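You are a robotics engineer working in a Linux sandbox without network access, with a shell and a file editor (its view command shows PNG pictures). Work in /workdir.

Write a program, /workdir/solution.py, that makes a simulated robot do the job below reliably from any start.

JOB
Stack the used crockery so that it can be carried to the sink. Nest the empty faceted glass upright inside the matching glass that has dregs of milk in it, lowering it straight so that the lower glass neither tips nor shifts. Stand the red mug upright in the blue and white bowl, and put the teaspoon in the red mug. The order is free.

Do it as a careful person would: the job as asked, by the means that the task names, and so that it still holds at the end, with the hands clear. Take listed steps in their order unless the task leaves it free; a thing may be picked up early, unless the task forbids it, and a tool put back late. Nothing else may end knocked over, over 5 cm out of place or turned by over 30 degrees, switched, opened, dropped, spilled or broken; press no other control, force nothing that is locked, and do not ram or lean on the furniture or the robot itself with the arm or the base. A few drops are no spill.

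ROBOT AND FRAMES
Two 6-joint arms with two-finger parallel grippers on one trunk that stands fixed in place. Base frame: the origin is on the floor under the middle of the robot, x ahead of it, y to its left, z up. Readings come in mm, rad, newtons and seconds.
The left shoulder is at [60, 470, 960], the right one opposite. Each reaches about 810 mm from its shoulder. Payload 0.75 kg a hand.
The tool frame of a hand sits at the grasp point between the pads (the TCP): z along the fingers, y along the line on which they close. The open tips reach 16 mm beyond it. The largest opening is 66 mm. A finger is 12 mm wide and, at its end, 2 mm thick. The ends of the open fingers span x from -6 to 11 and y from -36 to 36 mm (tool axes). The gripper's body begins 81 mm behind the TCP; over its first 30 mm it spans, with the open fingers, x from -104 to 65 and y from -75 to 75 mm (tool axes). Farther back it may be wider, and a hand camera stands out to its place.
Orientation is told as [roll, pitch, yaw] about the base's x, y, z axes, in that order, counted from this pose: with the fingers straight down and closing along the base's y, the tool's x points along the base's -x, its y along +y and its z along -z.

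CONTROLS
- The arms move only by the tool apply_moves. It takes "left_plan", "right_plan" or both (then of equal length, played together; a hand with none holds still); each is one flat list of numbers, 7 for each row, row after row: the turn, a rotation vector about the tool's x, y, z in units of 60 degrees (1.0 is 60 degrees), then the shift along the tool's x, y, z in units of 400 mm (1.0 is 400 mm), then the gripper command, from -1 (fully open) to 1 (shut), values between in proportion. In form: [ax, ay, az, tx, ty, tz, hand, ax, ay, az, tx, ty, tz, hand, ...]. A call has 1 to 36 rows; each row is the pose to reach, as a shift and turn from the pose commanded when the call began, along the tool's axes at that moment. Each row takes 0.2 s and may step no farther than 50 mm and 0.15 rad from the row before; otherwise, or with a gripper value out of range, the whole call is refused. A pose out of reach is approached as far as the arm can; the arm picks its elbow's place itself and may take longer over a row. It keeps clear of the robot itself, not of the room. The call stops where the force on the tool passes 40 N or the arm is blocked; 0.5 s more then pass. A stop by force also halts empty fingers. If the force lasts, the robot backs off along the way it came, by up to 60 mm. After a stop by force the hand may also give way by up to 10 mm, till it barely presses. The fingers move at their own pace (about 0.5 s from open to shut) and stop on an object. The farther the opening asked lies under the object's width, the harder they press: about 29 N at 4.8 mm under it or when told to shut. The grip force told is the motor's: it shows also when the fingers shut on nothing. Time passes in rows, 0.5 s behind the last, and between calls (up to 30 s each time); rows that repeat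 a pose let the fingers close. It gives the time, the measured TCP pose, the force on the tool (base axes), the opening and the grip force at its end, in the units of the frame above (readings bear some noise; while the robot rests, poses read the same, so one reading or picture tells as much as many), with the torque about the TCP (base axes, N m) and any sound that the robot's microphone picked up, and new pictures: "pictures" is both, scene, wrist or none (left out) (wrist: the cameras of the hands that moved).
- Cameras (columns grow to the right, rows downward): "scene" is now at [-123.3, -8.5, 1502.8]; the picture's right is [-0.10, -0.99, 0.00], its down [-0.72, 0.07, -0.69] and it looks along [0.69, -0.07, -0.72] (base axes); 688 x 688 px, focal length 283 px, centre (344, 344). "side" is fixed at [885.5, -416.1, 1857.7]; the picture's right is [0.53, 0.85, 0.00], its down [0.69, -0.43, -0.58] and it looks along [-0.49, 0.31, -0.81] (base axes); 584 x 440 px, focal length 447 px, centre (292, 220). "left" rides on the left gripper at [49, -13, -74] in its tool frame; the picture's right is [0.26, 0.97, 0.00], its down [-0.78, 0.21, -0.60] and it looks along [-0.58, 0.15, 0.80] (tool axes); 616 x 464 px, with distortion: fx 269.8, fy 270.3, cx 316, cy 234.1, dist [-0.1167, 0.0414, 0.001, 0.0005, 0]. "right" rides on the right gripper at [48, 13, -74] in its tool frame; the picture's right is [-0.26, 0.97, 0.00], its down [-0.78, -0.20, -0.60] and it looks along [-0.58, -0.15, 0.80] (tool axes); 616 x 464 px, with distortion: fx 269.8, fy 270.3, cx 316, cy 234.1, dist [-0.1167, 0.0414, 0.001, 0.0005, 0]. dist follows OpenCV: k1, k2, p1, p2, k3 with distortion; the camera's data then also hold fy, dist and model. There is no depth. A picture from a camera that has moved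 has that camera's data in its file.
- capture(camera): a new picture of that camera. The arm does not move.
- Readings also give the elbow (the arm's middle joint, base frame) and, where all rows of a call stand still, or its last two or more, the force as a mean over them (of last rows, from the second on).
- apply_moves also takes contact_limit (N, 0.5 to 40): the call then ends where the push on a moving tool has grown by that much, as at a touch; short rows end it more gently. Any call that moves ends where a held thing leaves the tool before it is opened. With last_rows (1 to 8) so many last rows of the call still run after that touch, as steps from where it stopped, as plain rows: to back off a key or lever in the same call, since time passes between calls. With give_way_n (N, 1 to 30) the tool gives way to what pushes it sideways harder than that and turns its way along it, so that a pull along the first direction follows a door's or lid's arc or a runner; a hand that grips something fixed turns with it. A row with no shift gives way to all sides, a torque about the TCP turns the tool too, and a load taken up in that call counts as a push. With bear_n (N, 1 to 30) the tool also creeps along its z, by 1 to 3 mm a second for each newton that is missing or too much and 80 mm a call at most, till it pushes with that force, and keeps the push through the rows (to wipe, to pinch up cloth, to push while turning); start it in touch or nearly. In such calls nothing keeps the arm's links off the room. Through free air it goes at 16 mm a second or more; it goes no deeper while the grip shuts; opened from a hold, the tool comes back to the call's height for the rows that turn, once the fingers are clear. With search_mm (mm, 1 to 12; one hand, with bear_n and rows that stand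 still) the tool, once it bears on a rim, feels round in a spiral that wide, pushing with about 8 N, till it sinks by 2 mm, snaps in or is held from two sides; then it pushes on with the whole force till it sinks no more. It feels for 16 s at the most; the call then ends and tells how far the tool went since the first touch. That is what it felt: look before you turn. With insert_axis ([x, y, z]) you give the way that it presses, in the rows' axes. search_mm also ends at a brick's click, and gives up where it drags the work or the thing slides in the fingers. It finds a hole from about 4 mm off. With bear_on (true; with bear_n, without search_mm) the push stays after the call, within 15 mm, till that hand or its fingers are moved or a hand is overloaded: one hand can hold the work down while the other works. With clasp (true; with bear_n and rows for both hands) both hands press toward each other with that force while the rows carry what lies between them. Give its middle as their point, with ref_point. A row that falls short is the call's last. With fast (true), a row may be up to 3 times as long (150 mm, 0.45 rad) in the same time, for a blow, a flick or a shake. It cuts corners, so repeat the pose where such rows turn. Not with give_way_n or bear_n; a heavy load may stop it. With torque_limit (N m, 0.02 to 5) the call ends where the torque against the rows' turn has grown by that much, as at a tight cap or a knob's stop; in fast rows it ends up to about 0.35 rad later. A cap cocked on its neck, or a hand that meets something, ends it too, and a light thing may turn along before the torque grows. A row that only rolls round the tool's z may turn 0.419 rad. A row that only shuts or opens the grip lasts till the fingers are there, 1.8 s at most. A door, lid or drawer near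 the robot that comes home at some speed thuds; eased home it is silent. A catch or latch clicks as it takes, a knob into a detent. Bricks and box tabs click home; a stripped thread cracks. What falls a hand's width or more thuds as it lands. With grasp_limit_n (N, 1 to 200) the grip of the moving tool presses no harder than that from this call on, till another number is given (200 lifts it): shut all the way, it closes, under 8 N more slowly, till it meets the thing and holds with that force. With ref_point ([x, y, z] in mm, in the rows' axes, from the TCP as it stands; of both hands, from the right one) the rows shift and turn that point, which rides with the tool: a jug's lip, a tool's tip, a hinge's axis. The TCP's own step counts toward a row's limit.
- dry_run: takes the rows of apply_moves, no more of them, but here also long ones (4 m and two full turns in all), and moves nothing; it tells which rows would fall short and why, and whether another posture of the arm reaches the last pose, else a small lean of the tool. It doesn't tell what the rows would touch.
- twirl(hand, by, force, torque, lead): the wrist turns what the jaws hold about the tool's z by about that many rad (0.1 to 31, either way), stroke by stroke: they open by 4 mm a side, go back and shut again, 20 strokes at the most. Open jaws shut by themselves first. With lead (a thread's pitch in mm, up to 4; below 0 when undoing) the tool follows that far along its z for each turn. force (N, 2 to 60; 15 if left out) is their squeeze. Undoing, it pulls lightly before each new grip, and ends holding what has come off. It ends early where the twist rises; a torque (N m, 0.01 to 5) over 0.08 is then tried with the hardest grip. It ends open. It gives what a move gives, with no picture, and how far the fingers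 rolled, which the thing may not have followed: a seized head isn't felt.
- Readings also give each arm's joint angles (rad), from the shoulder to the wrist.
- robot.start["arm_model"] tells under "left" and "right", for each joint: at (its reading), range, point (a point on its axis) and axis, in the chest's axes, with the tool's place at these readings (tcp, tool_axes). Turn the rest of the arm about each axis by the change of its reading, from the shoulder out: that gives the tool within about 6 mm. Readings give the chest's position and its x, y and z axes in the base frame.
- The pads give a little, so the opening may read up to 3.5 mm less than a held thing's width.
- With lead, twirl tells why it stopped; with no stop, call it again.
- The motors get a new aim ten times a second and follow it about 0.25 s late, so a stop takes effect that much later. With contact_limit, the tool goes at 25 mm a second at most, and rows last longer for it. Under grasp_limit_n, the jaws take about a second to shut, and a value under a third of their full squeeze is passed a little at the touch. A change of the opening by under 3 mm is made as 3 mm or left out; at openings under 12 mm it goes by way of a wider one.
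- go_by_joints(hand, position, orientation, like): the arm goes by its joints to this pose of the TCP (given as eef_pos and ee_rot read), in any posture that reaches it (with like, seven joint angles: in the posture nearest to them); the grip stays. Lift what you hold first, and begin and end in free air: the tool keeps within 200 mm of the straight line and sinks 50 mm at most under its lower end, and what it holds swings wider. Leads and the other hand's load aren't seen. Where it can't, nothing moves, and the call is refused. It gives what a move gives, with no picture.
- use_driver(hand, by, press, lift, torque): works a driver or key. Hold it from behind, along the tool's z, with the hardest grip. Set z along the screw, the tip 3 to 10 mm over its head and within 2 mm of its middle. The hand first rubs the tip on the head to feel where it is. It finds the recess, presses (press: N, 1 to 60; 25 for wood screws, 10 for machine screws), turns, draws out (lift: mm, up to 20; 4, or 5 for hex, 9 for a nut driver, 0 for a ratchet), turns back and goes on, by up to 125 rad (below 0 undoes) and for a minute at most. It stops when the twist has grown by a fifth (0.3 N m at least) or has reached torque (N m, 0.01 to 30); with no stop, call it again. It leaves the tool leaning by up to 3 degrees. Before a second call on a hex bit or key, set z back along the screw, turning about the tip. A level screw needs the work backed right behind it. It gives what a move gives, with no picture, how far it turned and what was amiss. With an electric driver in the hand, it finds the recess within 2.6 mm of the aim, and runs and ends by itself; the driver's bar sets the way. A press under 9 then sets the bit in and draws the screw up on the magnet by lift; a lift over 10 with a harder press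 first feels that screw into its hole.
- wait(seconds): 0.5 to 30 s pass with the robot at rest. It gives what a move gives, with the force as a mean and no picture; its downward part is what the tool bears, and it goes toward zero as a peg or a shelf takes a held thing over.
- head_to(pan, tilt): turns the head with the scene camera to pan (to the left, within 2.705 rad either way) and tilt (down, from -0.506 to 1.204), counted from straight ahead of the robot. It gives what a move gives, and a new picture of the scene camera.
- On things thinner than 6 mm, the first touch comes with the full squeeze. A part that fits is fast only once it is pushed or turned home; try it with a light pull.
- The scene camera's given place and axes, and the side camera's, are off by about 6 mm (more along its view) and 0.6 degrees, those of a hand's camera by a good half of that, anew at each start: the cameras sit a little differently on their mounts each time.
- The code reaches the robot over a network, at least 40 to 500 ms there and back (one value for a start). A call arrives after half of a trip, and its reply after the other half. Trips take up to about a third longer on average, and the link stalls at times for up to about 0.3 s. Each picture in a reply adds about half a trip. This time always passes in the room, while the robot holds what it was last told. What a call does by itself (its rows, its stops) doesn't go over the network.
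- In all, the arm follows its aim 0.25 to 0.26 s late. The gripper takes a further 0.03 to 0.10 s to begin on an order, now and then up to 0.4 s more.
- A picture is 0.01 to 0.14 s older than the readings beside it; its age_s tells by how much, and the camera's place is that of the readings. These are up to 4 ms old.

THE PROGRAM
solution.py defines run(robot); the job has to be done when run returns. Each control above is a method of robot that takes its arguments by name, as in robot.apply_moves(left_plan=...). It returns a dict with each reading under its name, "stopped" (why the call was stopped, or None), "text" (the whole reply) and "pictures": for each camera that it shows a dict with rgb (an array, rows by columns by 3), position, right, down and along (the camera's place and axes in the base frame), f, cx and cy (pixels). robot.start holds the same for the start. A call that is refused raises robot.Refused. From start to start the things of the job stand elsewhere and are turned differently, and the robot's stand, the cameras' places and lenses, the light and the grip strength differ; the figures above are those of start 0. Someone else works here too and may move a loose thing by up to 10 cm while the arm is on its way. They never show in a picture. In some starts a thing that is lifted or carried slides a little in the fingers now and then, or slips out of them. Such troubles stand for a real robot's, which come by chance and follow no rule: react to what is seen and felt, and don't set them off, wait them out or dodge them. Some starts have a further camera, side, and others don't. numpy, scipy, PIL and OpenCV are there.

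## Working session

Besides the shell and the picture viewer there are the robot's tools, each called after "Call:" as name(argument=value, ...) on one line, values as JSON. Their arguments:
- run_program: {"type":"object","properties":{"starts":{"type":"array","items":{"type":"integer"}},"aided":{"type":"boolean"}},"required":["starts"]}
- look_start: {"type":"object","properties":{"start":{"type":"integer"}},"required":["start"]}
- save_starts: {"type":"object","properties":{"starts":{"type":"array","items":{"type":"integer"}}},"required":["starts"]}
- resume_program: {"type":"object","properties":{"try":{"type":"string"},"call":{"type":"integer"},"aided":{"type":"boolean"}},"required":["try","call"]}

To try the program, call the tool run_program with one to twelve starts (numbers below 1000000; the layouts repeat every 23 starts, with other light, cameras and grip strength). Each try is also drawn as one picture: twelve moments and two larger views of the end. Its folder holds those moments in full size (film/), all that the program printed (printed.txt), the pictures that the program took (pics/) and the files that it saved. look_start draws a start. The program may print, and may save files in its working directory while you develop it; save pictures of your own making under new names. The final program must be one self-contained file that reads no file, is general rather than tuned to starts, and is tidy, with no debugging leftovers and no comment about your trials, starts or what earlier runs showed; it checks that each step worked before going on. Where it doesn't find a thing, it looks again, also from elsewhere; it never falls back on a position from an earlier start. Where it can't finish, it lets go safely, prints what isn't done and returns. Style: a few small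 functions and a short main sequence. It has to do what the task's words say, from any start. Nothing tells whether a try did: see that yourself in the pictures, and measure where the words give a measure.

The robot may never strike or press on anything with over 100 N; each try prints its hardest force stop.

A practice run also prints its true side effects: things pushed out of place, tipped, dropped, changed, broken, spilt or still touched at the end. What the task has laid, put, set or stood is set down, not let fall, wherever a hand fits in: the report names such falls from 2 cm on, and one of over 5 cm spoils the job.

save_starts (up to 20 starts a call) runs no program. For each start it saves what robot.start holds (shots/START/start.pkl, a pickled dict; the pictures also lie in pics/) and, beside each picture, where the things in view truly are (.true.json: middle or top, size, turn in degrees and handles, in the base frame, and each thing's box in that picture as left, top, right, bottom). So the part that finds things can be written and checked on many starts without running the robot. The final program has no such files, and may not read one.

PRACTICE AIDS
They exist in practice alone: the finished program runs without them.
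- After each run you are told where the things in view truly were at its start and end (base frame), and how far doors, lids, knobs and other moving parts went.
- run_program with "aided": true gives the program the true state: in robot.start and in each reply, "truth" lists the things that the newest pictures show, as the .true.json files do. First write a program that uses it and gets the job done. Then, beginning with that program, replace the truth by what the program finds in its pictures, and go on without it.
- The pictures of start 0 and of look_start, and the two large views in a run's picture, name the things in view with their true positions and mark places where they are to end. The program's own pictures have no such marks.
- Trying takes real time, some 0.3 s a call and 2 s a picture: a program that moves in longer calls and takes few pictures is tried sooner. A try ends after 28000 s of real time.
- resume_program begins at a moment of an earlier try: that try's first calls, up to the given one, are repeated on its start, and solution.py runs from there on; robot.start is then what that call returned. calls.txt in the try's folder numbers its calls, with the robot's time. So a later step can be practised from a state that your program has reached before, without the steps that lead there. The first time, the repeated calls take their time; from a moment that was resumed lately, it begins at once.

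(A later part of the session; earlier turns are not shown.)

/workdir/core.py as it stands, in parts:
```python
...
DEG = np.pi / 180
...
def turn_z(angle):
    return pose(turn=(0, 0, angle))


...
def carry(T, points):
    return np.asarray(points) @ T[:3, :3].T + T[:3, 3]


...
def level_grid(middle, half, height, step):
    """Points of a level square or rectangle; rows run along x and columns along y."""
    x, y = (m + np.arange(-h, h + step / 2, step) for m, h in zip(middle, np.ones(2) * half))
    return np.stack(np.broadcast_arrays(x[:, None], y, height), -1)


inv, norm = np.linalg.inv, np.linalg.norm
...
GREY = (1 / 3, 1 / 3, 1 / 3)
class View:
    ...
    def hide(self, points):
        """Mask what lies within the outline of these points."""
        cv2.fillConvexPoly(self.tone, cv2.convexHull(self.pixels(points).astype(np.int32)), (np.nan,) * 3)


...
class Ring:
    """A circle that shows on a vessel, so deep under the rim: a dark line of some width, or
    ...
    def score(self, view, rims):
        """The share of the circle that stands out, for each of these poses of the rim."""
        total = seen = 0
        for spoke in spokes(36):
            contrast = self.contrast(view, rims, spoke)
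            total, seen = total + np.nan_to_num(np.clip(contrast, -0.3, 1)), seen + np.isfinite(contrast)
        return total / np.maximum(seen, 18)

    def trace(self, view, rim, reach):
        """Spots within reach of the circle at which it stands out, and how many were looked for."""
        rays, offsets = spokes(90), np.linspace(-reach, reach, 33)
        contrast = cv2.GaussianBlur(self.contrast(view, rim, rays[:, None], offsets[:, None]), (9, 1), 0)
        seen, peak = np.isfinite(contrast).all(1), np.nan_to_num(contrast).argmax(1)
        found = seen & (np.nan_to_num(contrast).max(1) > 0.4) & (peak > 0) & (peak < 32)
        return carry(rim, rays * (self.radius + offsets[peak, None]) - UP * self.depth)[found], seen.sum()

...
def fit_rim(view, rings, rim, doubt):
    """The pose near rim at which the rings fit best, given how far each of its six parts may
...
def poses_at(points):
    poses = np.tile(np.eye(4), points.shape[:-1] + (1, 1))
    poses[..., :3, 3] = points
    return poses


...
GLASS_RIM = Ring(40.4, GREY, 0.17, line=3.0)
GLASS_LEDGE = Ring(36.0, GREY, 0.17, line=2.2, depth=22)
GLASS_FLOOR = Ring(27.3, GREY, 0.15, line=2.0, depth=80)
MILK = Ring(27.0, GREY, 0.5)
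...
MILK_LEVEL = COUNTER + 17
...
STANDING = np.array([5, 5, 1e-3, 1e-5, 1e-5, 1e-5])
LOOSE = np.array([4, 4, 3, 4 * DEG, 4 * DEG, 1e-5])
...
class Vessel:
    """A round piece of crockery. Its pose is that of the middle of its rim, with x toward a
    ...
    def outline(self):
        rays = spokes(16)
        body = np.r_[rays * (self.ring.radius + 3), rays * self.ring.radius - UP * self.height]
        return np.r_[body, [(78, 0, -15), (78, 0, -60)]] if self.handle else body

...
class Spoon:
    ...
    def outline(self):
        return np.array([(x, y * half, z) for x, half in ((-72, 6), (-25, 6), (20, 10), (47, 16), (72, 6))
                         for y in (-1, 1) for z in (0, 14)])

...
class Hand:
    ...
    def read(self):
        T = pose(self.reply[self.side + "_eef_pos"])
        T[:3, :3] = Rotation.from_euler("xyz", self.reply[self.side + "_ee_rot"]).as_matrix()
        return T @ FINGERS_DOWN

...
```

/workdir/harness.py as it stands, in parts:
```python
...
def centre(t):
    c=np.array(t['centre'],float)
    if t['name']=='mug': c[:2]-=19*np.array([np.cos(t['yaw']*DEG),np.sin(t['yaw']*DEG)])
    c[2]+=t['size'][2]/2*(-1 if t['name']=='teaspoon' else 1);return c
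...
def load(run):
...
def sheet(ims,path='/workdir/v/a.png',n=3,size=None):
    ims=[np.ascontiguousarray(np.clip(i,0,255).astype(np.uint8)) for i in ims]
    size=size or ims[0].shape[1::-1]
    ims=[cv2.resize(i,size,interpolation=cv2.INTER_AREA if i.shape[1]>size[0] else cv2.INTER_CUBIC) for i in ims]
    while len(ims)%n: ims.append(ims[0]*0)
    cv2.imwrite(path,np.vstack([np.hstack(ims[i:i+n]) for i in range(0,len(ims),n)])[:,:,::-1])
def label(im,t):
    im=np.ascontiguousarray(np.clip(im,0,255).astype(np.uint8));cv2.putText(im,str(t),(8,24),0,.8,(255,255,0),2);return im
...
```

```bash
cd /workdir; for r in 010_start1 011_start7 011_start15; do echo == $r; grep -n -B4 -A6 "not between\|SOUND" runs/$r/printed.txt | cut -c1-200 | head -48; done
```

```text
== 010_start1
31-   lower c67 left 3.4 gap 28.1 1031:-1.4,0.3,-0.9/7 1026:-1.3,0.4,-0.4/6 1023:-1.1,-1.0,-0.3/6 1020:0.4,-0.2,-2.5/-3 1017:1.2,-1.4,-0.7/-2 1014:0.9,-0.2,1.2/5 1011:1.0,-1.2,-2.7/4 1009:0.4,-0.6,3.4
32- v18 c71 HELD empty glass: a=0.80 [ 390.   -43.8 1025.3] yaw 0 tilt 1.5 hold [ 3.9 40.5  4.3] chg [-0.5  0.3  0.8  0.9  1.3 -0.3] | err [ 4.  -1.8  1.3] true yaw 0.0 tilt 0
33- v19 c72 HELD empty glass: a=0.88 [ 390.2  -43.7 1025.1] yaw 1 tilt 1.5 hold [ 3.9 40.8  4.5] chg [-0.   0.3  0.2  0.1 -0.  -0.2] | err [ 4.2 -1.7  1.1] true yaw 0.0 tilt 0
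34-   STOP 73 stopped in row 7 (right hand): the held thing left the tool; the commanded pose is now the measured one
35:Trouble: the empty glass is not between the fingers.
36-  let go 0.0 None
37- v20 c79 glass with milk: a=0.86 [ 463.9 -301.6 1010. ] yaw 0 tilt 0.0 d [ 0.4  0.6 -0. ] | err [-0.1 -1.6  0. ] true yaw -175.0 tilt 0
38- v21 c81 glass with milk: a=0.74 [ 463.6 -299.9 1010. ] yaw 0 tilt 0.0 d [-0.3  1.6  0. ] | err [-0.4  0.1  0. ] true yaw -175.0 tilt 0
39-  located glass with milk [ 463.6 -299.9 1010. ] yaw 0 tilt 0.0 | err [-0.4  0.1  0. ] true yaw -175.0 tilt 0
40- v22 c83 empty glass: a=0.88 [ 336.6  -60.9 1010. ] yaw -0 tilt 0.0 d [0.8 0.9 0. ] | err [ 1.6 -1.9  0. ] true yaw -2.0 tilt 0
41- v23 c85 empty glass: a=0.82 [ 336.3  -60.  1010. ] yaw -0 tilt 0.0 d [-0.2  0.9  0. ] | err [ 1.3 -1.   0. ] true yaw -2.0 tilt 0
== 011_start7
19- v12 c45 HELD empty glass: a=0.80 [ 542.3 -243.7 1018.6] yaw 1 tilt 0.9 hold [ 4.  38.8  2.9] chg [-0.3 -1.6 -1.2  0.2 -0.1 -0.6] | err [-2.7  0.3 -1.4] true yaw -15.0 tilt 2
20- v13 c48 HELD empty glass: a=0.96 [ 552.9 -395.9 1128.6] yaw -0 tilt 0.5 hold [ 3.8 38.5  1.8] chg [-0.2 -0.4 -1.1  0.2  0.4 -0.2] | err [-5.1  0.1  0.6] true yaw -17.0 tilt 1
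21- v13 c48 glass with milk: a=0.84 [ 446.9 -394.  1010. ] yaw 0 tilt 0.0 d [ 2.7 -0.6 -0. ] | err [-1.1  2.  -0. ] true yaw -158.0 tilt 0
22-   STOP 49 stopped in row 13 (right hand): the held thing left the tool; the commanded pose is now the measured one
23:Trouble: the empty glass is not between the fingers.
24-  let go 0.0 None
25:   SOUND 50 heard: thud, thud
26- v14 c55 glass with milk: a=0.42 None  | err [-5.1  2.  -0. ] true yaw -161.0 tilt 0
27-overview glass with milk [array([ 462., -419.])]
28- v15 c59 glass with milk: a=0.49 None  | err [-2.4  2.   0. ] true yaw -161.0 tilt 0
29- v16 c61 glass with milk: a=0.71 [ 450.7 -399.9 1010. ] yaw -0 tilt 0.0 d [ 0.7 -0.9 -0. ] | err [-3.3  0.1 -0. ] true yaw -161.0 tilt 0
30- v17 c63 glass with milk: a=0.60 None  | err [-3.3  0.1 -0. ] true yaw -161.0 tilt 0
31- v18 c65 glass with milk: a=0.60 None  | err [-4.   1.5  0. ] true yaw -161.0 tilt 0
--
180- v108 c315 teaspoon: a=0.81 [437.7 -91.3 920. ] yaw -111 tilt 0.0 d [-0.4 -0.7  0. ] | err [-2.3  0.7  0. ] true yaw -110.0 tilt 0
181- v109 c317 teaspoon: a=0.86 [437.6 -92.2 920. ] yaw -111 tilt 0.0 d [-0.1 -0.9  0. ] | err [-2.4 -0.2  0. ] true yaw -110.0 tilt 0
182-   settle c321 off [ -0.9  -2.6 -10.   -0.9   1.1  -0. ]
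183-   lower c329 left 2.1 gap 28.0 off [ 0.2 -0.4] 44:20.1/6 .. 37:14.7/6 34:11.5/6 31:9.3/6 28:7.3/6 25:2.0/6 24:2.1/6
184:Trouble: the teaspoon is not between the fingers.
185-  let go 0.0 None
186- v110 c338 red mug: a=0.69 [ 561.9   -4.9 1015. ] yaw 0 tilt 0.0 d [ 0.9 -0.  -0. ] | err [0.8 2.2 0.5] true yaw 72.0 tilt 0
187- v111 c340 red mug: a=0.90 [ 561.6   -5.6 1015. ] yaw -0 tilt 0.0 d [-0.3 -0.7  0. ] | err [0.5 1.5 0.5] true yaw 72.0 tilt 0
188-  located red mug [ 561.6   -5.6 1015. ] yaw 72 tilt 0.0 | err [0.5 1.5 0.5] true yaw 72.0 tilt 0
189-  IS_IN v111 teaspoon False 0.01 [439.4 -92.1 920. ] yaw 0 tilt 0.0 False
190- v112 c342 teaspoon: a=0.88 [440.3 -88.8 920. ] yaw -112 tilt 0.0 d [-0.1  2.3  0. ] | err [-0.7  4.2  0. ] true yaw -112.0 tilt 2
== 011_start15
70- v35 c145 empty glass: a=0.83 [ 488.3 -197.7 1010. ] yaw -0 tilt 0.0 d [ 0.8 -0.7 -0. ] | err [-3.7  0.3 -0. ] true yaw 91.0 tilt 0
71-   lower c156 left 1.6 gap 27.9 off [ 0.5 -0.5] 36:23.2/6 .. 27:14.4/6 24:11.4/6 21:8.3/5 18:5.1/5 15:4.2/5 12:1.6/5
72- v36 c160 HELD empty glass: a=0.90 [ 489.4 -199.7 1019.6] yaw -0 tilt 2.6 hold [ 3.8 41.7  0.7] chg [-1.   1.3 -1.   1.6  0.9  0.7] | err [-0.6 -0.7 -1.4] true yaw 91.0 tilt 2
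73-   STOP 161 stopped in row 7 (right hand): the held thing left the tool; the commanded pose is now the measured one
74:Trouble: the empty glass is not between the fingers.
75-  let go 0.0 None
76- v37 c167 glass with milk: a=0.93 [ 601.1 -401.4 1010. ] yaw -0 tilt 0.0 d [-0.2 -0.2  0. ] | err [-4.9 -0.4  0. ] true yaw 119.0 tilt 0
77- v38 c169 glass with milk: a=0.86 [ 600.7 -400.3 1010. ] yaw -0 tilt 0.0 d [-0.4  1.1 -0. ] | err [-5.3  0.7 -0. ] true yaw 119.0 tilt 0
78-  located glass with milk [ 600.7 -400.3 1010. ] yaw -0 tilt 0.0 | err [-5.3  0.7 -0. ] true yaw 119.0 tilt 0
79-  IS_IN v38 empty glass False 0.42 [ 489. -201. 1010.] yaw 0 tilt 0.0 False
80- v39 c171 empty glass: a=0.94 [ 423.6 -216.4 1010. ] yaw -0 tilt 0.0 d [ 0.   0.6 -0. ] | err [-4.4 -0.4 -0. ] true yaw 117.0 tilt 0
--
190- v90 c385 teaspoon: a=0.88 [488.9 149.3 920. ] yaw 30 tilt 0.0 d [1.1 0.9 0. ] | err [3.9 0.3 0. ] true yaw 29.0 tilt 0
191-   lower c397 left 1.8 gap 27.5 off [ 0.5 -0.9] 13:21.6/5 .. 5:12.9/6 2:9.3/4 -1:8.4/7 -4:5.3/7 -7:2.5/6 -9:1.8/9
192- v91 c401 HELD teaspoon: a=0.88 [488.7 149.1 936.3] yaw 29 tilt 0.4 hold [-42.9   0.   28.5] chg [0. 0. 0. 0. 0. 0.] | err [3.7 0.1 0.3] true yaw 28.0 tilt 0
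193-   STOP 403 stopped in row 10 (left hand): the held thing left the tool; the commanded pose is now the measured one
194:Trouble: the teaspoon is not between the fingers.
195-  let go 0.0 None
196:   SOUND 404 heard: thud
197- v92 c410 red mug: a=0.80 [ 559.2  -10.5 1015. ] yaw -0 tilt 0.0 d [ 0.4  0.3 -0. ] | err [-1.1  2.   0.5] true yaw 103.0 tilt 0
198- v93 c412 red mug: a=0.98 [ 558.5  -11.4 1015. ] yaw -0 tilt 0.0 d [-0.7 -0.9  0. ] | err [-1.8  1.1  0.5] true yaw 103.0 tilt 0
199-  located red mug [ 558.5  -11.4 1015. ] yaw 104 tilt 0.0 | err [-1.8  1.1  0.5] true yaw 103.0 tilt 0
200-  IS_IN v93 teaspoon False 0.0 [481.  115.8 920. ] yaw 0 tilt 0.0 False
201- v94 c414 teaspoon: a=0.51 None  | err [319.    1.8 891. ] true yaw -160.0 tilt 26
202- v94 c414 teaspoon: a=0.40 None  | err [104.5 142.8 891. ] true yaw -160.0 tilt 26
```

```bash
cd /workdir; cat lv.py; cat > t31.py <<'E'
from harness import *
from core import *
ims=[]
for run in ('011_start20','011_start0','011_start17','011_start22','010_start4','010_start1'):
    L=load(run)
    ks=[c[2] for c in L.calls if c[0]=='held' and c[1]=='empty glass']
    print(run,ks)
    ims.append(label(L[ks[-1]].rgb,f'{run} {ks[-1]}'))
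sheet(ims,n=3)
E
python3 t31.py
```

```text
import sys
from harness import *
from core import *
V=load(sys.argv[1]);idx=[int(a) for a in sys.argv[2:]] or range(len(V))
R={'empty glass':40.2,'glass with milk':40.2,'red mug':37.3,'bowl':73}
ims=[]
for k in idx:
    v=V[k];im=np.clip(v.rgb*1.3,0,255).astype(np.uint8)
    for n,name,j,near,r in V.calls:
        if j==k:
            P=spokes(30)*R[name] if name in R else spoon_edges()[0].reshape(-1,3)[::2]
            for u in v.pixels(carry(near if r is None else r,P)): cv2.circle(im,tuple(np.clip(u,-99,999).astype(int)),2,(255,0,255) if r is None else (0,255,0),-1)
    ims.append(label(im,k))
n=len(idx)
sheet(ims,n=3 if n<10 else 4 if n<17 else 6,size=(616,464) if n<10 else (462,348) if n<17 else (308,232))
011_start20 [17, 18, 19]
011_start0 [18, 19, 20]
011_start17 [12, 13, 14]
011_start22 [12, 13, 14]
010_start4 [12, 13, 14, 15, 22, 23, 24, 25, 32, 33, 34, 35, 48, 49, 50, 51]
010_start1 [18, 19, 26, 27, 28, 29]
```

View /workdir/v/a.png

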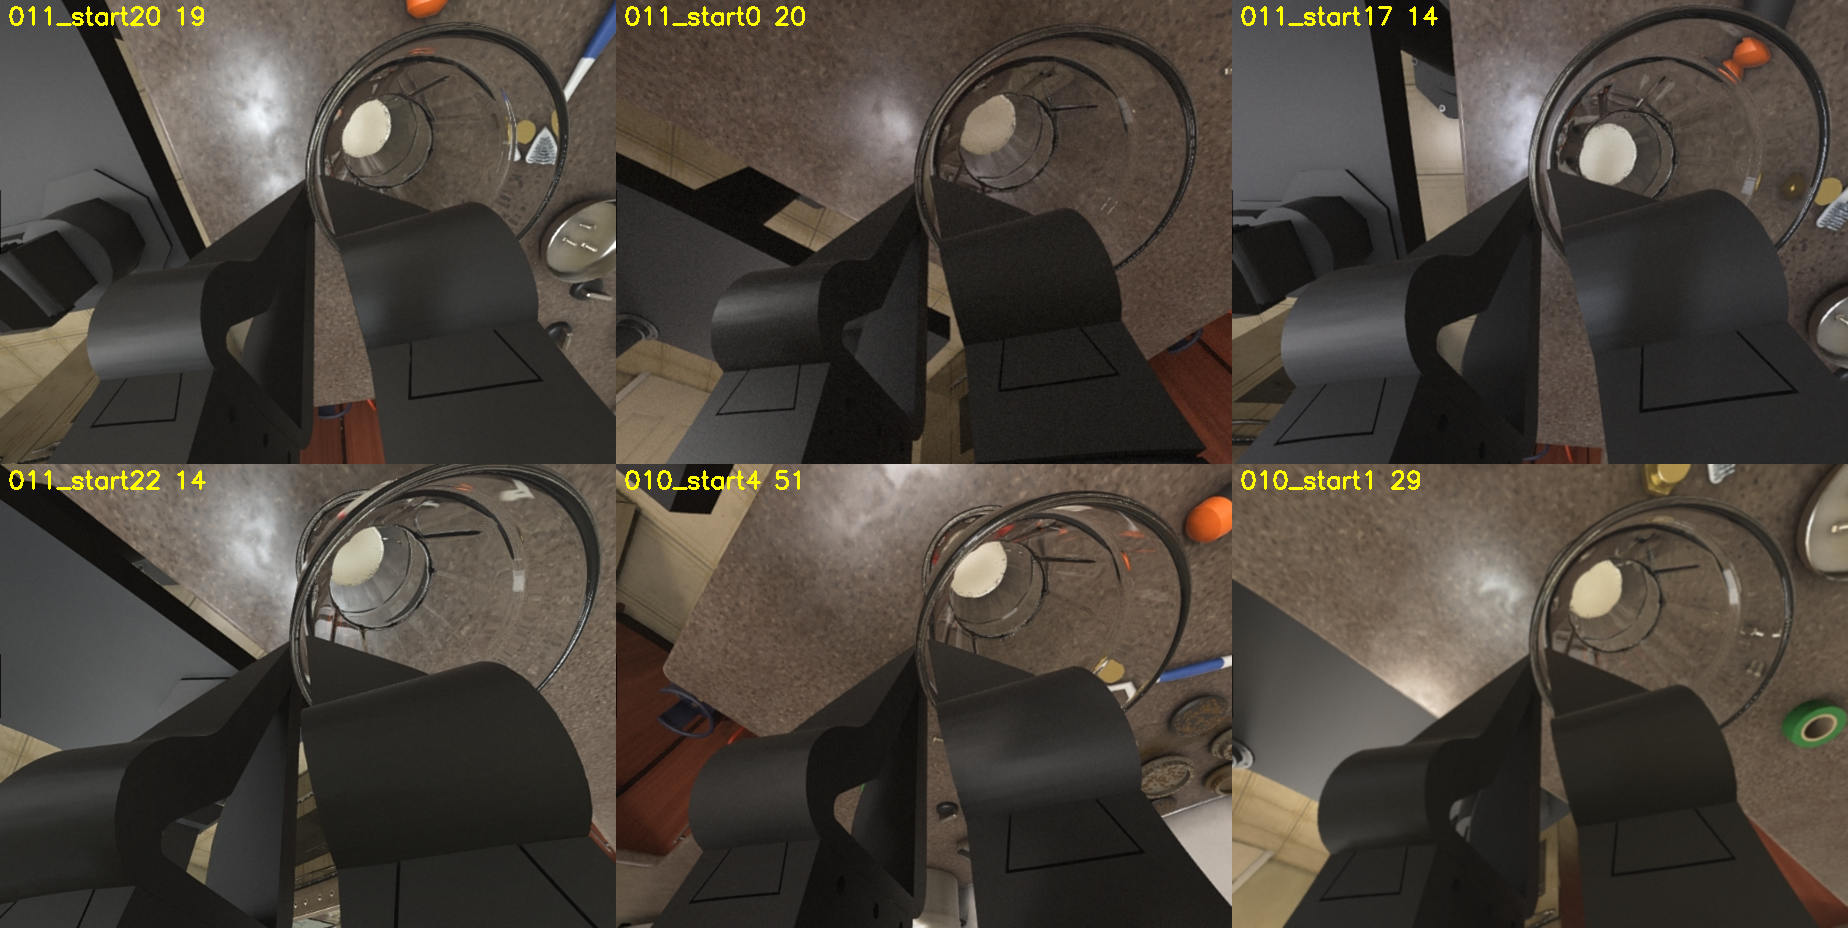

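```bash
cd /workdir; grep -h "MOVED" runs/011_start*/printed.txt | head -30; cat > t31.py <<'E'
from harness import *
from core import *
import re
ims=[]
for run in ('011_start20','011_start0','011_start17','011_start22'):
    L=load(run)
    for m in re.finditer(r'MOVED\? v(\d+) (bowl|red mug) (\w+)',open(f'runs/{run}/printed.txt').read()):
        k=int(m[1]);ims.append(label(L[k].rgb*1.2,f'{run} {k} {m[3]}'))
sheet(ims[:12],n=4,size=(462,348))
E
python3 t31.py
```

```text
  MOVED? v20 glass with milk False [36. 16.]
  MOVED? v43 bowl True [13.   0.1]
  MOVED? v45 bowl True [13.   0.3]
  MOVED? v64 red mug False [2. 2.]
  MOVED? v20 glass with milk False [36.  19.5]
  MOVED? v29 glass with milk False [36.  13.5]
  MOVED? v45 glass with milk False [36.  15.9]
  MOVED? v14 glass with milk False [25.  23.7]
  MOVED? v24 bowl False [22.  10.7]
  MOVED? v45 bowl False [26.  11.8]
  MOVED? v64 red mug False [3.  3.3]
  MOVED? v19 glass with milk False [36.  21.8]
  MOVED? v29 bowl False [23.  12.4]
  MOVED? v38 bowl False [23.  12.1]
  MOVED? v14 glass with milk False [36.  11.9]
  MOVED? v26 bowl True [16.   0.5]
  MOVED? v35 bowl True [18.  3.]
  MOVED? v44 bowl True [17.   1.4]
  MOVED? v46 bowl True [18.   2.2]
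  MOVED? v55 bowl True [17.   1.1]
  MOVED? v57 bowl True [18.   1.5]
  MOVED? v66 bowl True [17.   1.7]
```

View /workdir/v/a.png

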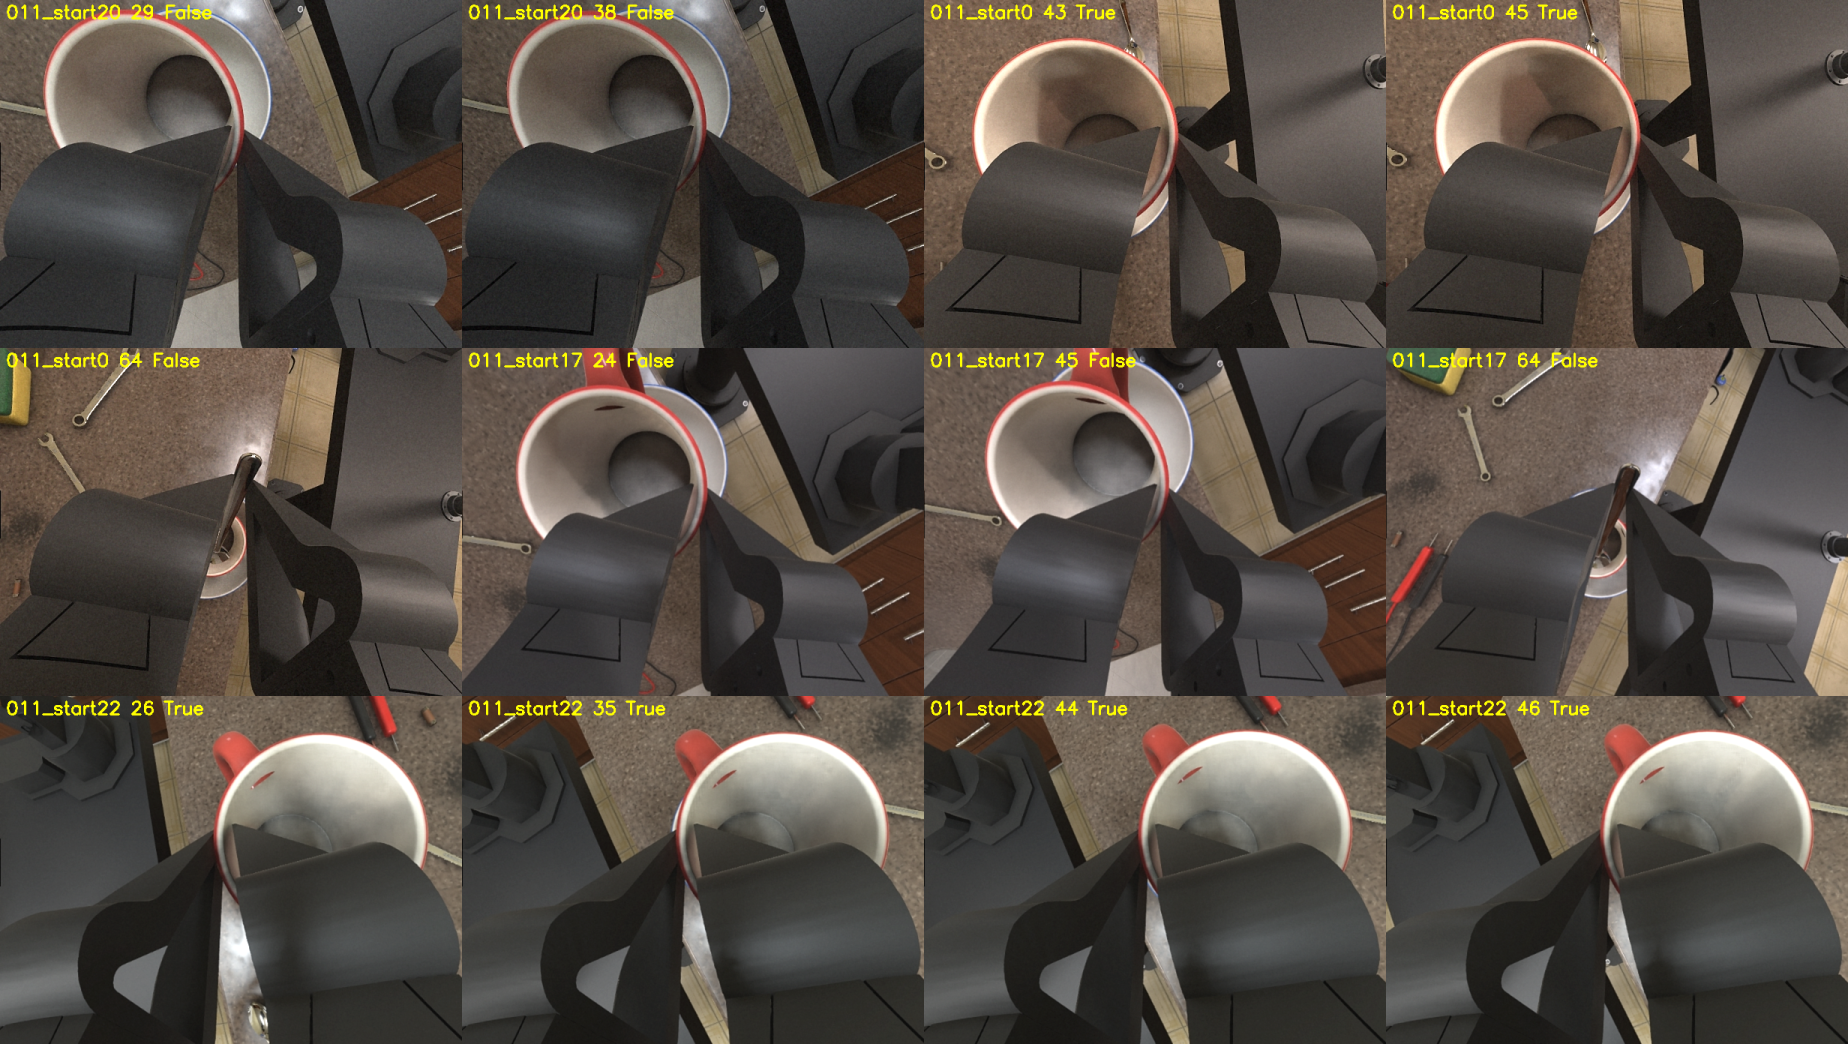

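```bash
cd /workdir; cat > t32.py <<'E'
from harness import *
from core import *
import re
def tr(v,name,T):
    ts=[t for t in v.truth if t['name']==name]
    return min((centre(t) for t in ts),key=lambda c:norm(c-T[:3,3])) if ts else T[:3,3]*np.nan
for run in ('011_start20','011_start0','011_start17','011_start22','010_start4','010_start1'):
    L=load(run);P={};H={}
    for c in L.calls:
        kind,name,k,near,r=c
        if kind=='measure' and r is not None and L.raw[k]['gap']>60: P[name]=r
        if kind=='held' and name=='empty glass' and r is not None and r[2,3]>1090 and norm((r-P['glass with milk'])[:2,3])<15:
            v=L[k];T=P['glass with milk'];tt=tr(v,'faceted glass',T);th=tr(v,'faceted glass',r)
            out=[]
            for ring,lev in ((MILK,MILK_LEVEL),(Ring(26.5,GREY,.5),MILK_LEVEL),(Ring(27.5,GREY,.5),MILK_LEVEL),(Ring(27.,GREY,.8),MILK_LEVEL)):
                rims=poses_at(level_grid(T[:2,3],14,lev,1)).reshape(-1,4,4);s=ring.score(v,rims)
                rim,a=fit_rim(v,[ring],rims[s.argmax()],STANDING)
                out.append(f'{s.max():.2f}/{a:.2f} {(rim[:2,3]-tt[:2])}')
            bottom=carry(r,(0,0,-45))
            print(run,k,'held err',(bottom[:2]-th[:2]),'empty-hand err',(T[:2,3]-tt[:2]),'| milk',' '.join(out))
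E
python3 t32.py
```

```text
011_start20 19 held err [13. -2.] empty-hand err [10.3 -0.9] | milk 0.61/0.67 [14.4 -3.2] 0.53/0.51 [15.  -3.8] 0.66/0.70 [14.1 -3. ] 0.50/0.67 [14.4 -3.2]
011_start0 20 held err [ 4.6 -1.5] empty-hand err [3.  1.4] | milk 0.44/0.53 [ 4.5 -2.5] 0.40/0.44 [ 4.7 -3.2] 0.51/0.61 [ 4.5 -1.7] 0.32/0.34 [ 4.7 -2.5]
011_start17 14 held err [-2.6 -0.1] empty-hand err [-2.2  2.4] | milk 0.93/0.89 [0.4 1. ] 0.94/0.89 [0.7 1.5] 0.93/0.80 [-0.1  0.6] 0.82/0.89 [0.4 1. ]
011_start22 14 held err [1.1 2.4] empty-hand err [-0.7  3.1] | milk 0.35/0.32 [8.3 3.5] 0.37/0.43 [ 2.  -1.3] 0.35/0.40 [1.9 0.5] 0.27/0.37 [ 1.4 -1.1]
010_start4 15 held err [1.  1.1] empty-hand err [-0.2  1.2] | milk 0.48/0.60 [ 2.1 -3.1] 0.48/0.61 [ 2.1 -3.8] 0.44/0.58 [ 2.  -2.6] 0.35/0.56 [ 2.1 -3.1]
010_start4 25 held err [1.4 1.8] empty-hand err [1.4 0.7] | milk 0.34/0.53 [ 2.1 -3.2] 0.35/0.54 [ 2.1 -3.8] 0.41/0.50 [ 2.1 -2.5] 0.26/0.50 [ 2.  -3.2]
010_start4 35 held err [1.4 0.5] empty-hand err [1.2 1. ] | milk 0.49/0.63 [ 2.  -4.1] 0.50/0.60 [ 2.  -4.7] 0.42/0.59 [ 1.9 -3.5] 0.38/0.58 [ 2.1 -4.1]
010_start4 51 held err [-0.7 -0.3] empty-hand err [0.8 2.4] | milk 0.58/0.62 [ 3.5 -0.2] 0.55/0.63 [ 4.1 -0.2] 0.59/0.61 [ 2.8 -0.2] 0.51/0.61 [ 3.5 -0.2]
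010_start1 29 held err [ 2.4 -2.4] empty-hand err [-0.4  0.1] | milk 0.62/0.64 [ 1.7 -3.9] 0.53/0.46 [ 1.9 -4.5] 0.67/0.72 [ 1.6 -3.6] 0.44/0.64 [ 1.7 -3.9]
```

```bash
cd /workdir; cat > t33.py <<'E'
from harness import *
from core import *
for run in ('011_start20','011_start0','011_start17','011_start22','010_start4','010_start1','009_start4'):
    L=load(run);n=0
    for c in L.calls:
        kind,name,k,near,r=c
        if kind=='measure' and name=='red mug' and r is not None and r[2,3]>1024 and L.raw[k]['gap']>60:
            tr=L.raw[k]['truth'];m=[t for t in tr if t['name']=='mug'];b=[t for t in tr if t['name']=='cereal bowl']
            if not m or not b: continue
            m,b=m[0],b[0];Y=turn_z(-m['yaw']*DEG)[:3,:3]
            print(run,k,'axis(handle frame) deg',(Y@r[:3,2])[:2]/DEG,'true tilt',m['tilt'],'centre-bowl',(Y@(np.array(m['centre'])-b['centre']))-(19,0,0),'z',m['centre'][2],m['size'],'rim z',r[2,3].round(1));n+=1
            if n>1: break
E
python3 t33.py; python3 -c "
import json,glob
for f in glob.glob('/workdir/shots/0/pics/*scene.true.json'):
    d=json.load(open(f)); print([k for k in d]); [print(t) for t in d['things'] if t['name'] in ('mug','cereal bowl') or 'centre' not in t]"
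```

```text
011_start20 40 axis(handle frame) deg [-2.9 -0. ] true tilt 5 centre-bowl [-6.   0.1 26. ] z 980.0 [116.0, 78.0, 95.0] rim z 1030.1
011_start20 41 axis(handle frame) deg [-2.8  2.3] true tilt 5 centre-bowl [-6.   0.1 26. ] z 980.0 [116.0, 78.0, 95.0] rim z 1027.6
011_start0 47 axis(handle frame) deg [2.7 0. ] true tilt 4 centre-bowl [-7.6  0.2 27. ] z 981.0 [116.0, 78.0, 95.0] rim z 1030.5
011_start0 48 axis(handle frame) deg [1.7 0.7] true tilt 4 centre-bowl [-7.6  0.2 27. ] z 981.0 [116.0, 78.0, 95.0] rim z 1028.8
011_start17 47 axis(handle frame) deg [-3.4  2.3] true tilt 6 centre-bowl [-5.4  1.2 26. ] z 980.0 [116.0, 78.0, 95.0] rim z 1028.1
011_start17 48 axis(handle frame) deg [-3.3  0.9] true tilt 6 centre-bowl [-5.4  1.2 26. ] z 980.0 [116.0, 78.0, 95.0] rim z 1025.4
010_start4 55 axis(handle frame) deg [0.2 0.6] true tilt 0 centre-bowl [ 306.9 -110.1   13. ] z 967.0 [116.0, 78.0, 95.0] rim z 1024.1
010_start4 61 axis(handle frame) deg [0.1 0.4] true tilt 0 centre-bowl [ 306.9 -110.1   13. ] z 967.0 [116.0, 78.0, 95.0] rim z 1025.5
010_start1 43 axis(handle frame) deg [1.8 1.1] true tilt 0 centre-bowl [172. 111.  13.] z 967.0 [116.0, 78.0, 95.0] rim z 1025.7
010_start1 51 axis(handle frame) deg [ 3.  -0.5] true tilt 1 centre-bowl [-6.9  1.4 27. ] z 981.0 [116.0, 78.0, 95.0] rim z 1032.9
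['time_s', 'things']
{'name': 'mug', 'centre': [542.0, 7.0, 967.0], 'size': [116.0, 78.0, 95.0], 'yaw': 81.0, 'tilt': 0, 'foot_top_z': [920.0, 1015.0], 'handles': [[550.0, 60.0, 975.0]], 'box': [295, 284, 334, 325]}
{'name': 'cereal bowl', 'centre': [455.0, 228.0, 954.0], 'size': [150.0, 148.0, 68.0], 'yaw': 135.0, 'tilt': 0, 'foot_top_z': [920.0, 988.0], 'box': [202, 308, 261, 352]}
```

```bash
cd /workdir; cat > t34.py <<'E'
from harness import *
from core import *
def tr(v,name,T):
    ts=[t for t in v.truth if t['name']==name]
    return min((centre(t) for t in ts),key=lambda c:norm(c-T[:3,3])) if ts else T[:3,3]*np.nan
for run in ('011_start20','011_start0','011_start17','011_start22','010_start4','010_start1'):
    L=load(run);H=None
    for c in L.calls:
        kind,name,k,near,r=c
        if kind=='held' and name=='empty glass' and r is not None:
            H=r;v=L[k]
            if r[2,3]>1090:
                r2,a=fit_rim(v,[GLASS_RIM,GLASS_LEDGE,GLASS_FLOOR],r,LOOSE)
                th=tr(v,'faceted glass',r)
                print(run,k,'   held err',(carry(r,(0,0,-45))+(0,0,45)-th),'3 rings',(carry(r2,(0,0,-45))+(0,0,45)-th),round(a,2))
        if kind=='measure' and name=='glass with milk' and r is not None:
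            v=L[k];loaded=L.raw[k]['gap']<20
            if not loaded and k>12: continue
            if loaded: v.hide(carry(H,Vessel('',(GLASS_RIM,),(90,)).outline()))
            r=r.copy();r[2,3]=1010;tt=tr(v,'faceted glass',r);out=[]
            for rings,dz in (([GLASS_RIM],1e-3),([GLASS_RIM,GLASS_LEDGE],1e-3),([GLASS_RIM],3),([GLASS_RIM,GLASS_LEDGE],3)):
                rim,a=fit_rim(v,rings,r,np.array([5,5,dz,1e-5,1e-5,1e-5]));out.append(f'{a:.2f}{rim[:3,3]-tt}')
            s=(r-v.camera)[:3,3]
            print(run,k,'PEEK ' if loaded else 'empty',f'ang {np.arctan2(norm(s[:2]),-s[2])/DEG:.0f} n {GLASS_RIM.trace(v,r,2)[1]}',' '.join(out))
E
python3 t34.py
```

```text
011_start20 6 empty ang 26 n 90 0.93[ 6.7  0.3 -0. ] 0.77[ 6.6  0.3 -0. ] 0.96[ 7.8  0.6 -2.2] 0.76[ 8.   0.6 -2.6]
011_start20 7 empty ang 15 n 90 0.74[10.3  0.6 -0. ] 0.74[10.3 -0.  -0. ] 0.76[10.5 -0.  -1.9] 0.78[10.8 -1.2 -3.4]
011_start20 11 empty ang 25 n 90 0.91[ 9.7 -1.7 -0. ] 0.74[ 9.6 -1.7 -0. ] 0.91[ 9.7 -1.7 -0.1] 0.71[ 9.8 -1.7 -0.4]
011_start20 12 empty ang 16 n 90 0.83[10.  -0.4  0. ] 0.82[10.4 -1.2 -0. ] 0.83[ 9.9 -0.5  0.2] 0.79[10.6 -1.6 -1.1]
011_start20 18    held err [11.  -4.1 -0.1] 3 rings [ 9.5 -2.1  2.3] 0.77
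011_start20 18 PEEK  ang 19 n 90 0.72[13.2 -3.   0. ] 0.67[12.8 -2.9  0. ] 0.77[13.3 -3.1  1.1] 0.73[13.2 -3.4  1.6]
011_start20 19    held err [13.  -2.  -1.9] 3 rings [10.9 -1.   0.1] 0.75
011_start0 6 empty ang 24 n 90 0.80[ 0.9 -0.1  0. ] 0.70[ 1.  -0.2  0. ] 0.81[ 0.5 -0.   0.8] 0.69[ 0.9 -0.2  0.2]
011_start0 7 empty ang 18 n 90 0.71[1.6 1.7 0. ] 0.72[ 2.2  1.3 -0. ] 0.73[1.7 1.7 0.1] 0.73[ 2.6  0.8 -1.3]
011_start0 12 empty ang 26 n 90 0.84[3.7 0.1 0. ] 0.69[ 3.7  0.1 -0. ] 0.84[3.6 0.1 0.3] 0.68[ 3.7  0.1 -0.1]
011_start0 19    held err [ 4.5 -1.2 -2.5] 3 rings [ 3.9  1.2 -0.2] 0.82
011_start0 19 PEEK  ang 18 n 90 0.80[ 5.1 -1.3  0. ] 0.74[ 4.8 -1.2 -0. ] 0.80[ 5.1 -1.3  0.2] 0.74[ 4.8 -1.2 -0.1]
011_start0 20    held err [ 4.6 -1.5 -2.3] 3 rings [4.2 1.  0.6] 0.81
011_start17 6 empty ang 19 n 90 0.89[-3.8  1.1 -0. ] 0.82[-3.8  1.   0. ] 0.90[-3.6  1.1 -0.6] 0.82[-3.9  1.   0.2]
011_start17 7 empty ang 13 n 90 0.69[-1.4  2.8 -0. ] 0.81[-1.8  1.9 -0. ] 0.73[-2.   1.3 -4.2] 0.82[-1.9  0.8 -3.8]
011_start17 13    held err [-2.2 -0.9  0.7] 3 rings [-2.8 -0.9  1.7] 0.86
011_start17 13 PEEK  ang 22 n 83 0.84[-0.9  0.5  0. ] 0.73[-0.7  0.3  0. ] 0.86[0.  0.1 2.1] 0.75[-0.1 -0.1  1.7]
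011_start17 14    held err [-2.6 -0.1 -0.5] 3 rings [-3.2  0.1  0.6] 0.83
011_start22 6 empty ang 23 n 90 0.86[-1.5  1.7 -0. ] 0.74[-1.4  1.6 -0. ] 0.87[-0.7  1.7 -1.6] 0.78[-0.   1.7 -2.6]
011_start22 7 empty ang 13 n 90 0.64[ 1.1  4.  -0. ] 0.83[ 0.9  3.2 -0. ] 0.81[ 0.9  0.1 -7. ] 0.86[ 0.8  2.9 -1.2]
011_start22 13    held err [1.2 3.9 0.1] 3 rings [1.  3.5 0. ] 0.63
011_start22 13 PEEK  ang 24 n 90 0.93[ 2.8  1.3 -0. ] 0.80[ 2.7  1.5 -0. ] 0.94[ 2.6  1.4 -0.4] 0.78[ 2.3  1.6 -0.8]
011_start22 14    held err [1.1 2.4 0.3] 3 rings [0.5 2.5 0.8] 0.61
010_start4 6 empty ang 18 n 90 0.86[-0.9 -0.1  0. ] 0.79[-0.6 -0.1  0. ] 0.88[-1.6 -0.3  2.6] 0.83[-1.9 -0.4  4. ]
010_start4 7 empty ang 14 n 90 0.72[-0.   1.7 -0. ] 0.83[0.4 1.5 0. ] 0.82[ 0.8 -0.9 -5.1] 0.82[0.3 1.6 0.3]
010_start4 14    held err [0.6 1.6 2.2] 3 rings [1.1 1.2 1.1] 0.67
010_start4 14 PEEK  ang 26 n 85 0.76[ 1.7  0.2 -0. ] 0.70[ 1.7  0.1 -0. ] 0.77[1.8 0.1 0. ] 0.70[ 1.5  0.2 -0.4]
010_start4 15    held err [1.  1.1 2.9] 3 rings [1.2 0.8 2. ] 0.7
010_start4 24    held err [1.3 1.1 1.6] 3 rings [1.1 1.4 1.6] 0.7
010_start4 24 PEEK  ang 24 n 90 0.81[ 3.2 -0.6  0. ] 0.73[ 3.1 -0.5  0. ] 0.79[ 4.5 -0.7  2.3] 0.76[ 4.  -0.5  1.6]
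010_start4 25    held err [1.4 1.8 2. ] 3 rings [1.5 2.3 2.3] 0.71
010_start4 34    held err [0.6 0.5 2.4] 3 rings [0.8 0.4 1.7] 0.68
010_start4 34 PEEK  ang 23 n 90 0.72[ 2.3 -0.4  0. ] 0.67[ 2.1 -0.4  0. ] 0.80[-3.6 -0.  -7.3] 0.67[ 2.4 -0.4  0.6]
010_start4 35    held err [1.4 0.5 3.1] 3 rings [1.6 0.5 2.4] 0.69
010_start4 50    held err [-1.1  0.   0.7] 3 rings [-0.8  0.2  0.4] 0.62
010_start4 50 PEEK  ang 25 n 90 0.87[0.8 0.2 0. ] 0.71[ 0.7  0.1 -0. ] 0.82[1.4 0.5 1. ] 0.68[ 0.5  0.1 -0.2]
010_start4 51    held err [-0.7 -0.3  1. ] 3 rings [-0.7 -0.   1. ] 0.73
010_start1 6 empty ang 21 n 90 0.82[ 0.3 -1.6  0. ] 0.74[ 0.5 -1.6  0. ] 0.80[ 0.2 -1.7  0.4] 0.74[ 0.4 -1.7  0.3]
010_start1 7 empty ang 16 n 90 0.63[ 1.3 -0.6  0. ] 0.61[ 2.1 -0.6 -0. ] 0.64[ 1.2 -0.4  0.6] 0.62[ 3.1 -1.5 -2.7]
010_start1 12 empty ang 21 n 90 0.72[-0.2 -1.8 -0. ] 0.71[-0. -2. -0.] 0.73[-0.2 -1.8 -0. ] 0.70[ 0.2 -1.9 -0.4]
010_start1 28    held err [ 2.  -2.1 -1.6] 3 rings [ 1.5 -0.5 -0.5] 0.69
010_start1 28 PEEK  ang 21 n 90 0.74[ 3.2 -2.   0. ] 0.67[ 2.9 -2.6  0. ] 0.74[ 3.4 -2.1  0.6] 0.67[ 3.  -2.6  0.3]
010_start1 29    held err [ 2.4 -2.4 -1.4] 3 rings [ 1.9 -0.4 -0.3] 0.67
```

```bash
cd /workdir; cat > t35.py <<'E'
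from harness import *
from core import *
D={}
for run in ('011_start20','011_start0','011_start17','011_start22','010_start4','010_start1'):
    L=load(run);prev=None
    for c in L.calls:
        kind,name,k,near,r=c
        if kind=='measure' and r is not None and L.raw[k]['gap']>60 and name!='teaspoon' and r[2,3]<1020:
            cam=L.raw[k]['tool']@L.raw[k]['mount'];s=(cam-r)[:3,3];s=s[:2]/s[2]
            if prev and prev[0]==name and prev[1]==k-1 and norm(r[:2,3]-prev[2])<6: D.setdefault(name,[]).append((*(r[:2,3]-prev[2]),*(s-prev[3])))
            prev=(name,k,r[:2,3],s)
for n,d in D.items():
    d=np.array(d);e=d[:,:2].ravel();s=d[:,2:].ravel();b=e@s/(s@s)
    print(n,len(d),'b',round(b,2),'rms',e.std().round(2),(e-b*s).std().round(2),'|s|',np.sqrt((s*s).mean()).round(2))
E
python3 t35.py
```

```text
glass with milk 13 b 3.59 rms 0.77 0.72 |s| 0.27
empty glass 33 b 2.24 rms 0.81 0.76 |s| 0.19
bowl 17 b -3.08 rms 1.32 1.11 |s| 0.23
red mug 53 b -1.61 rms 0.68 0.58 |s| 0.22
```

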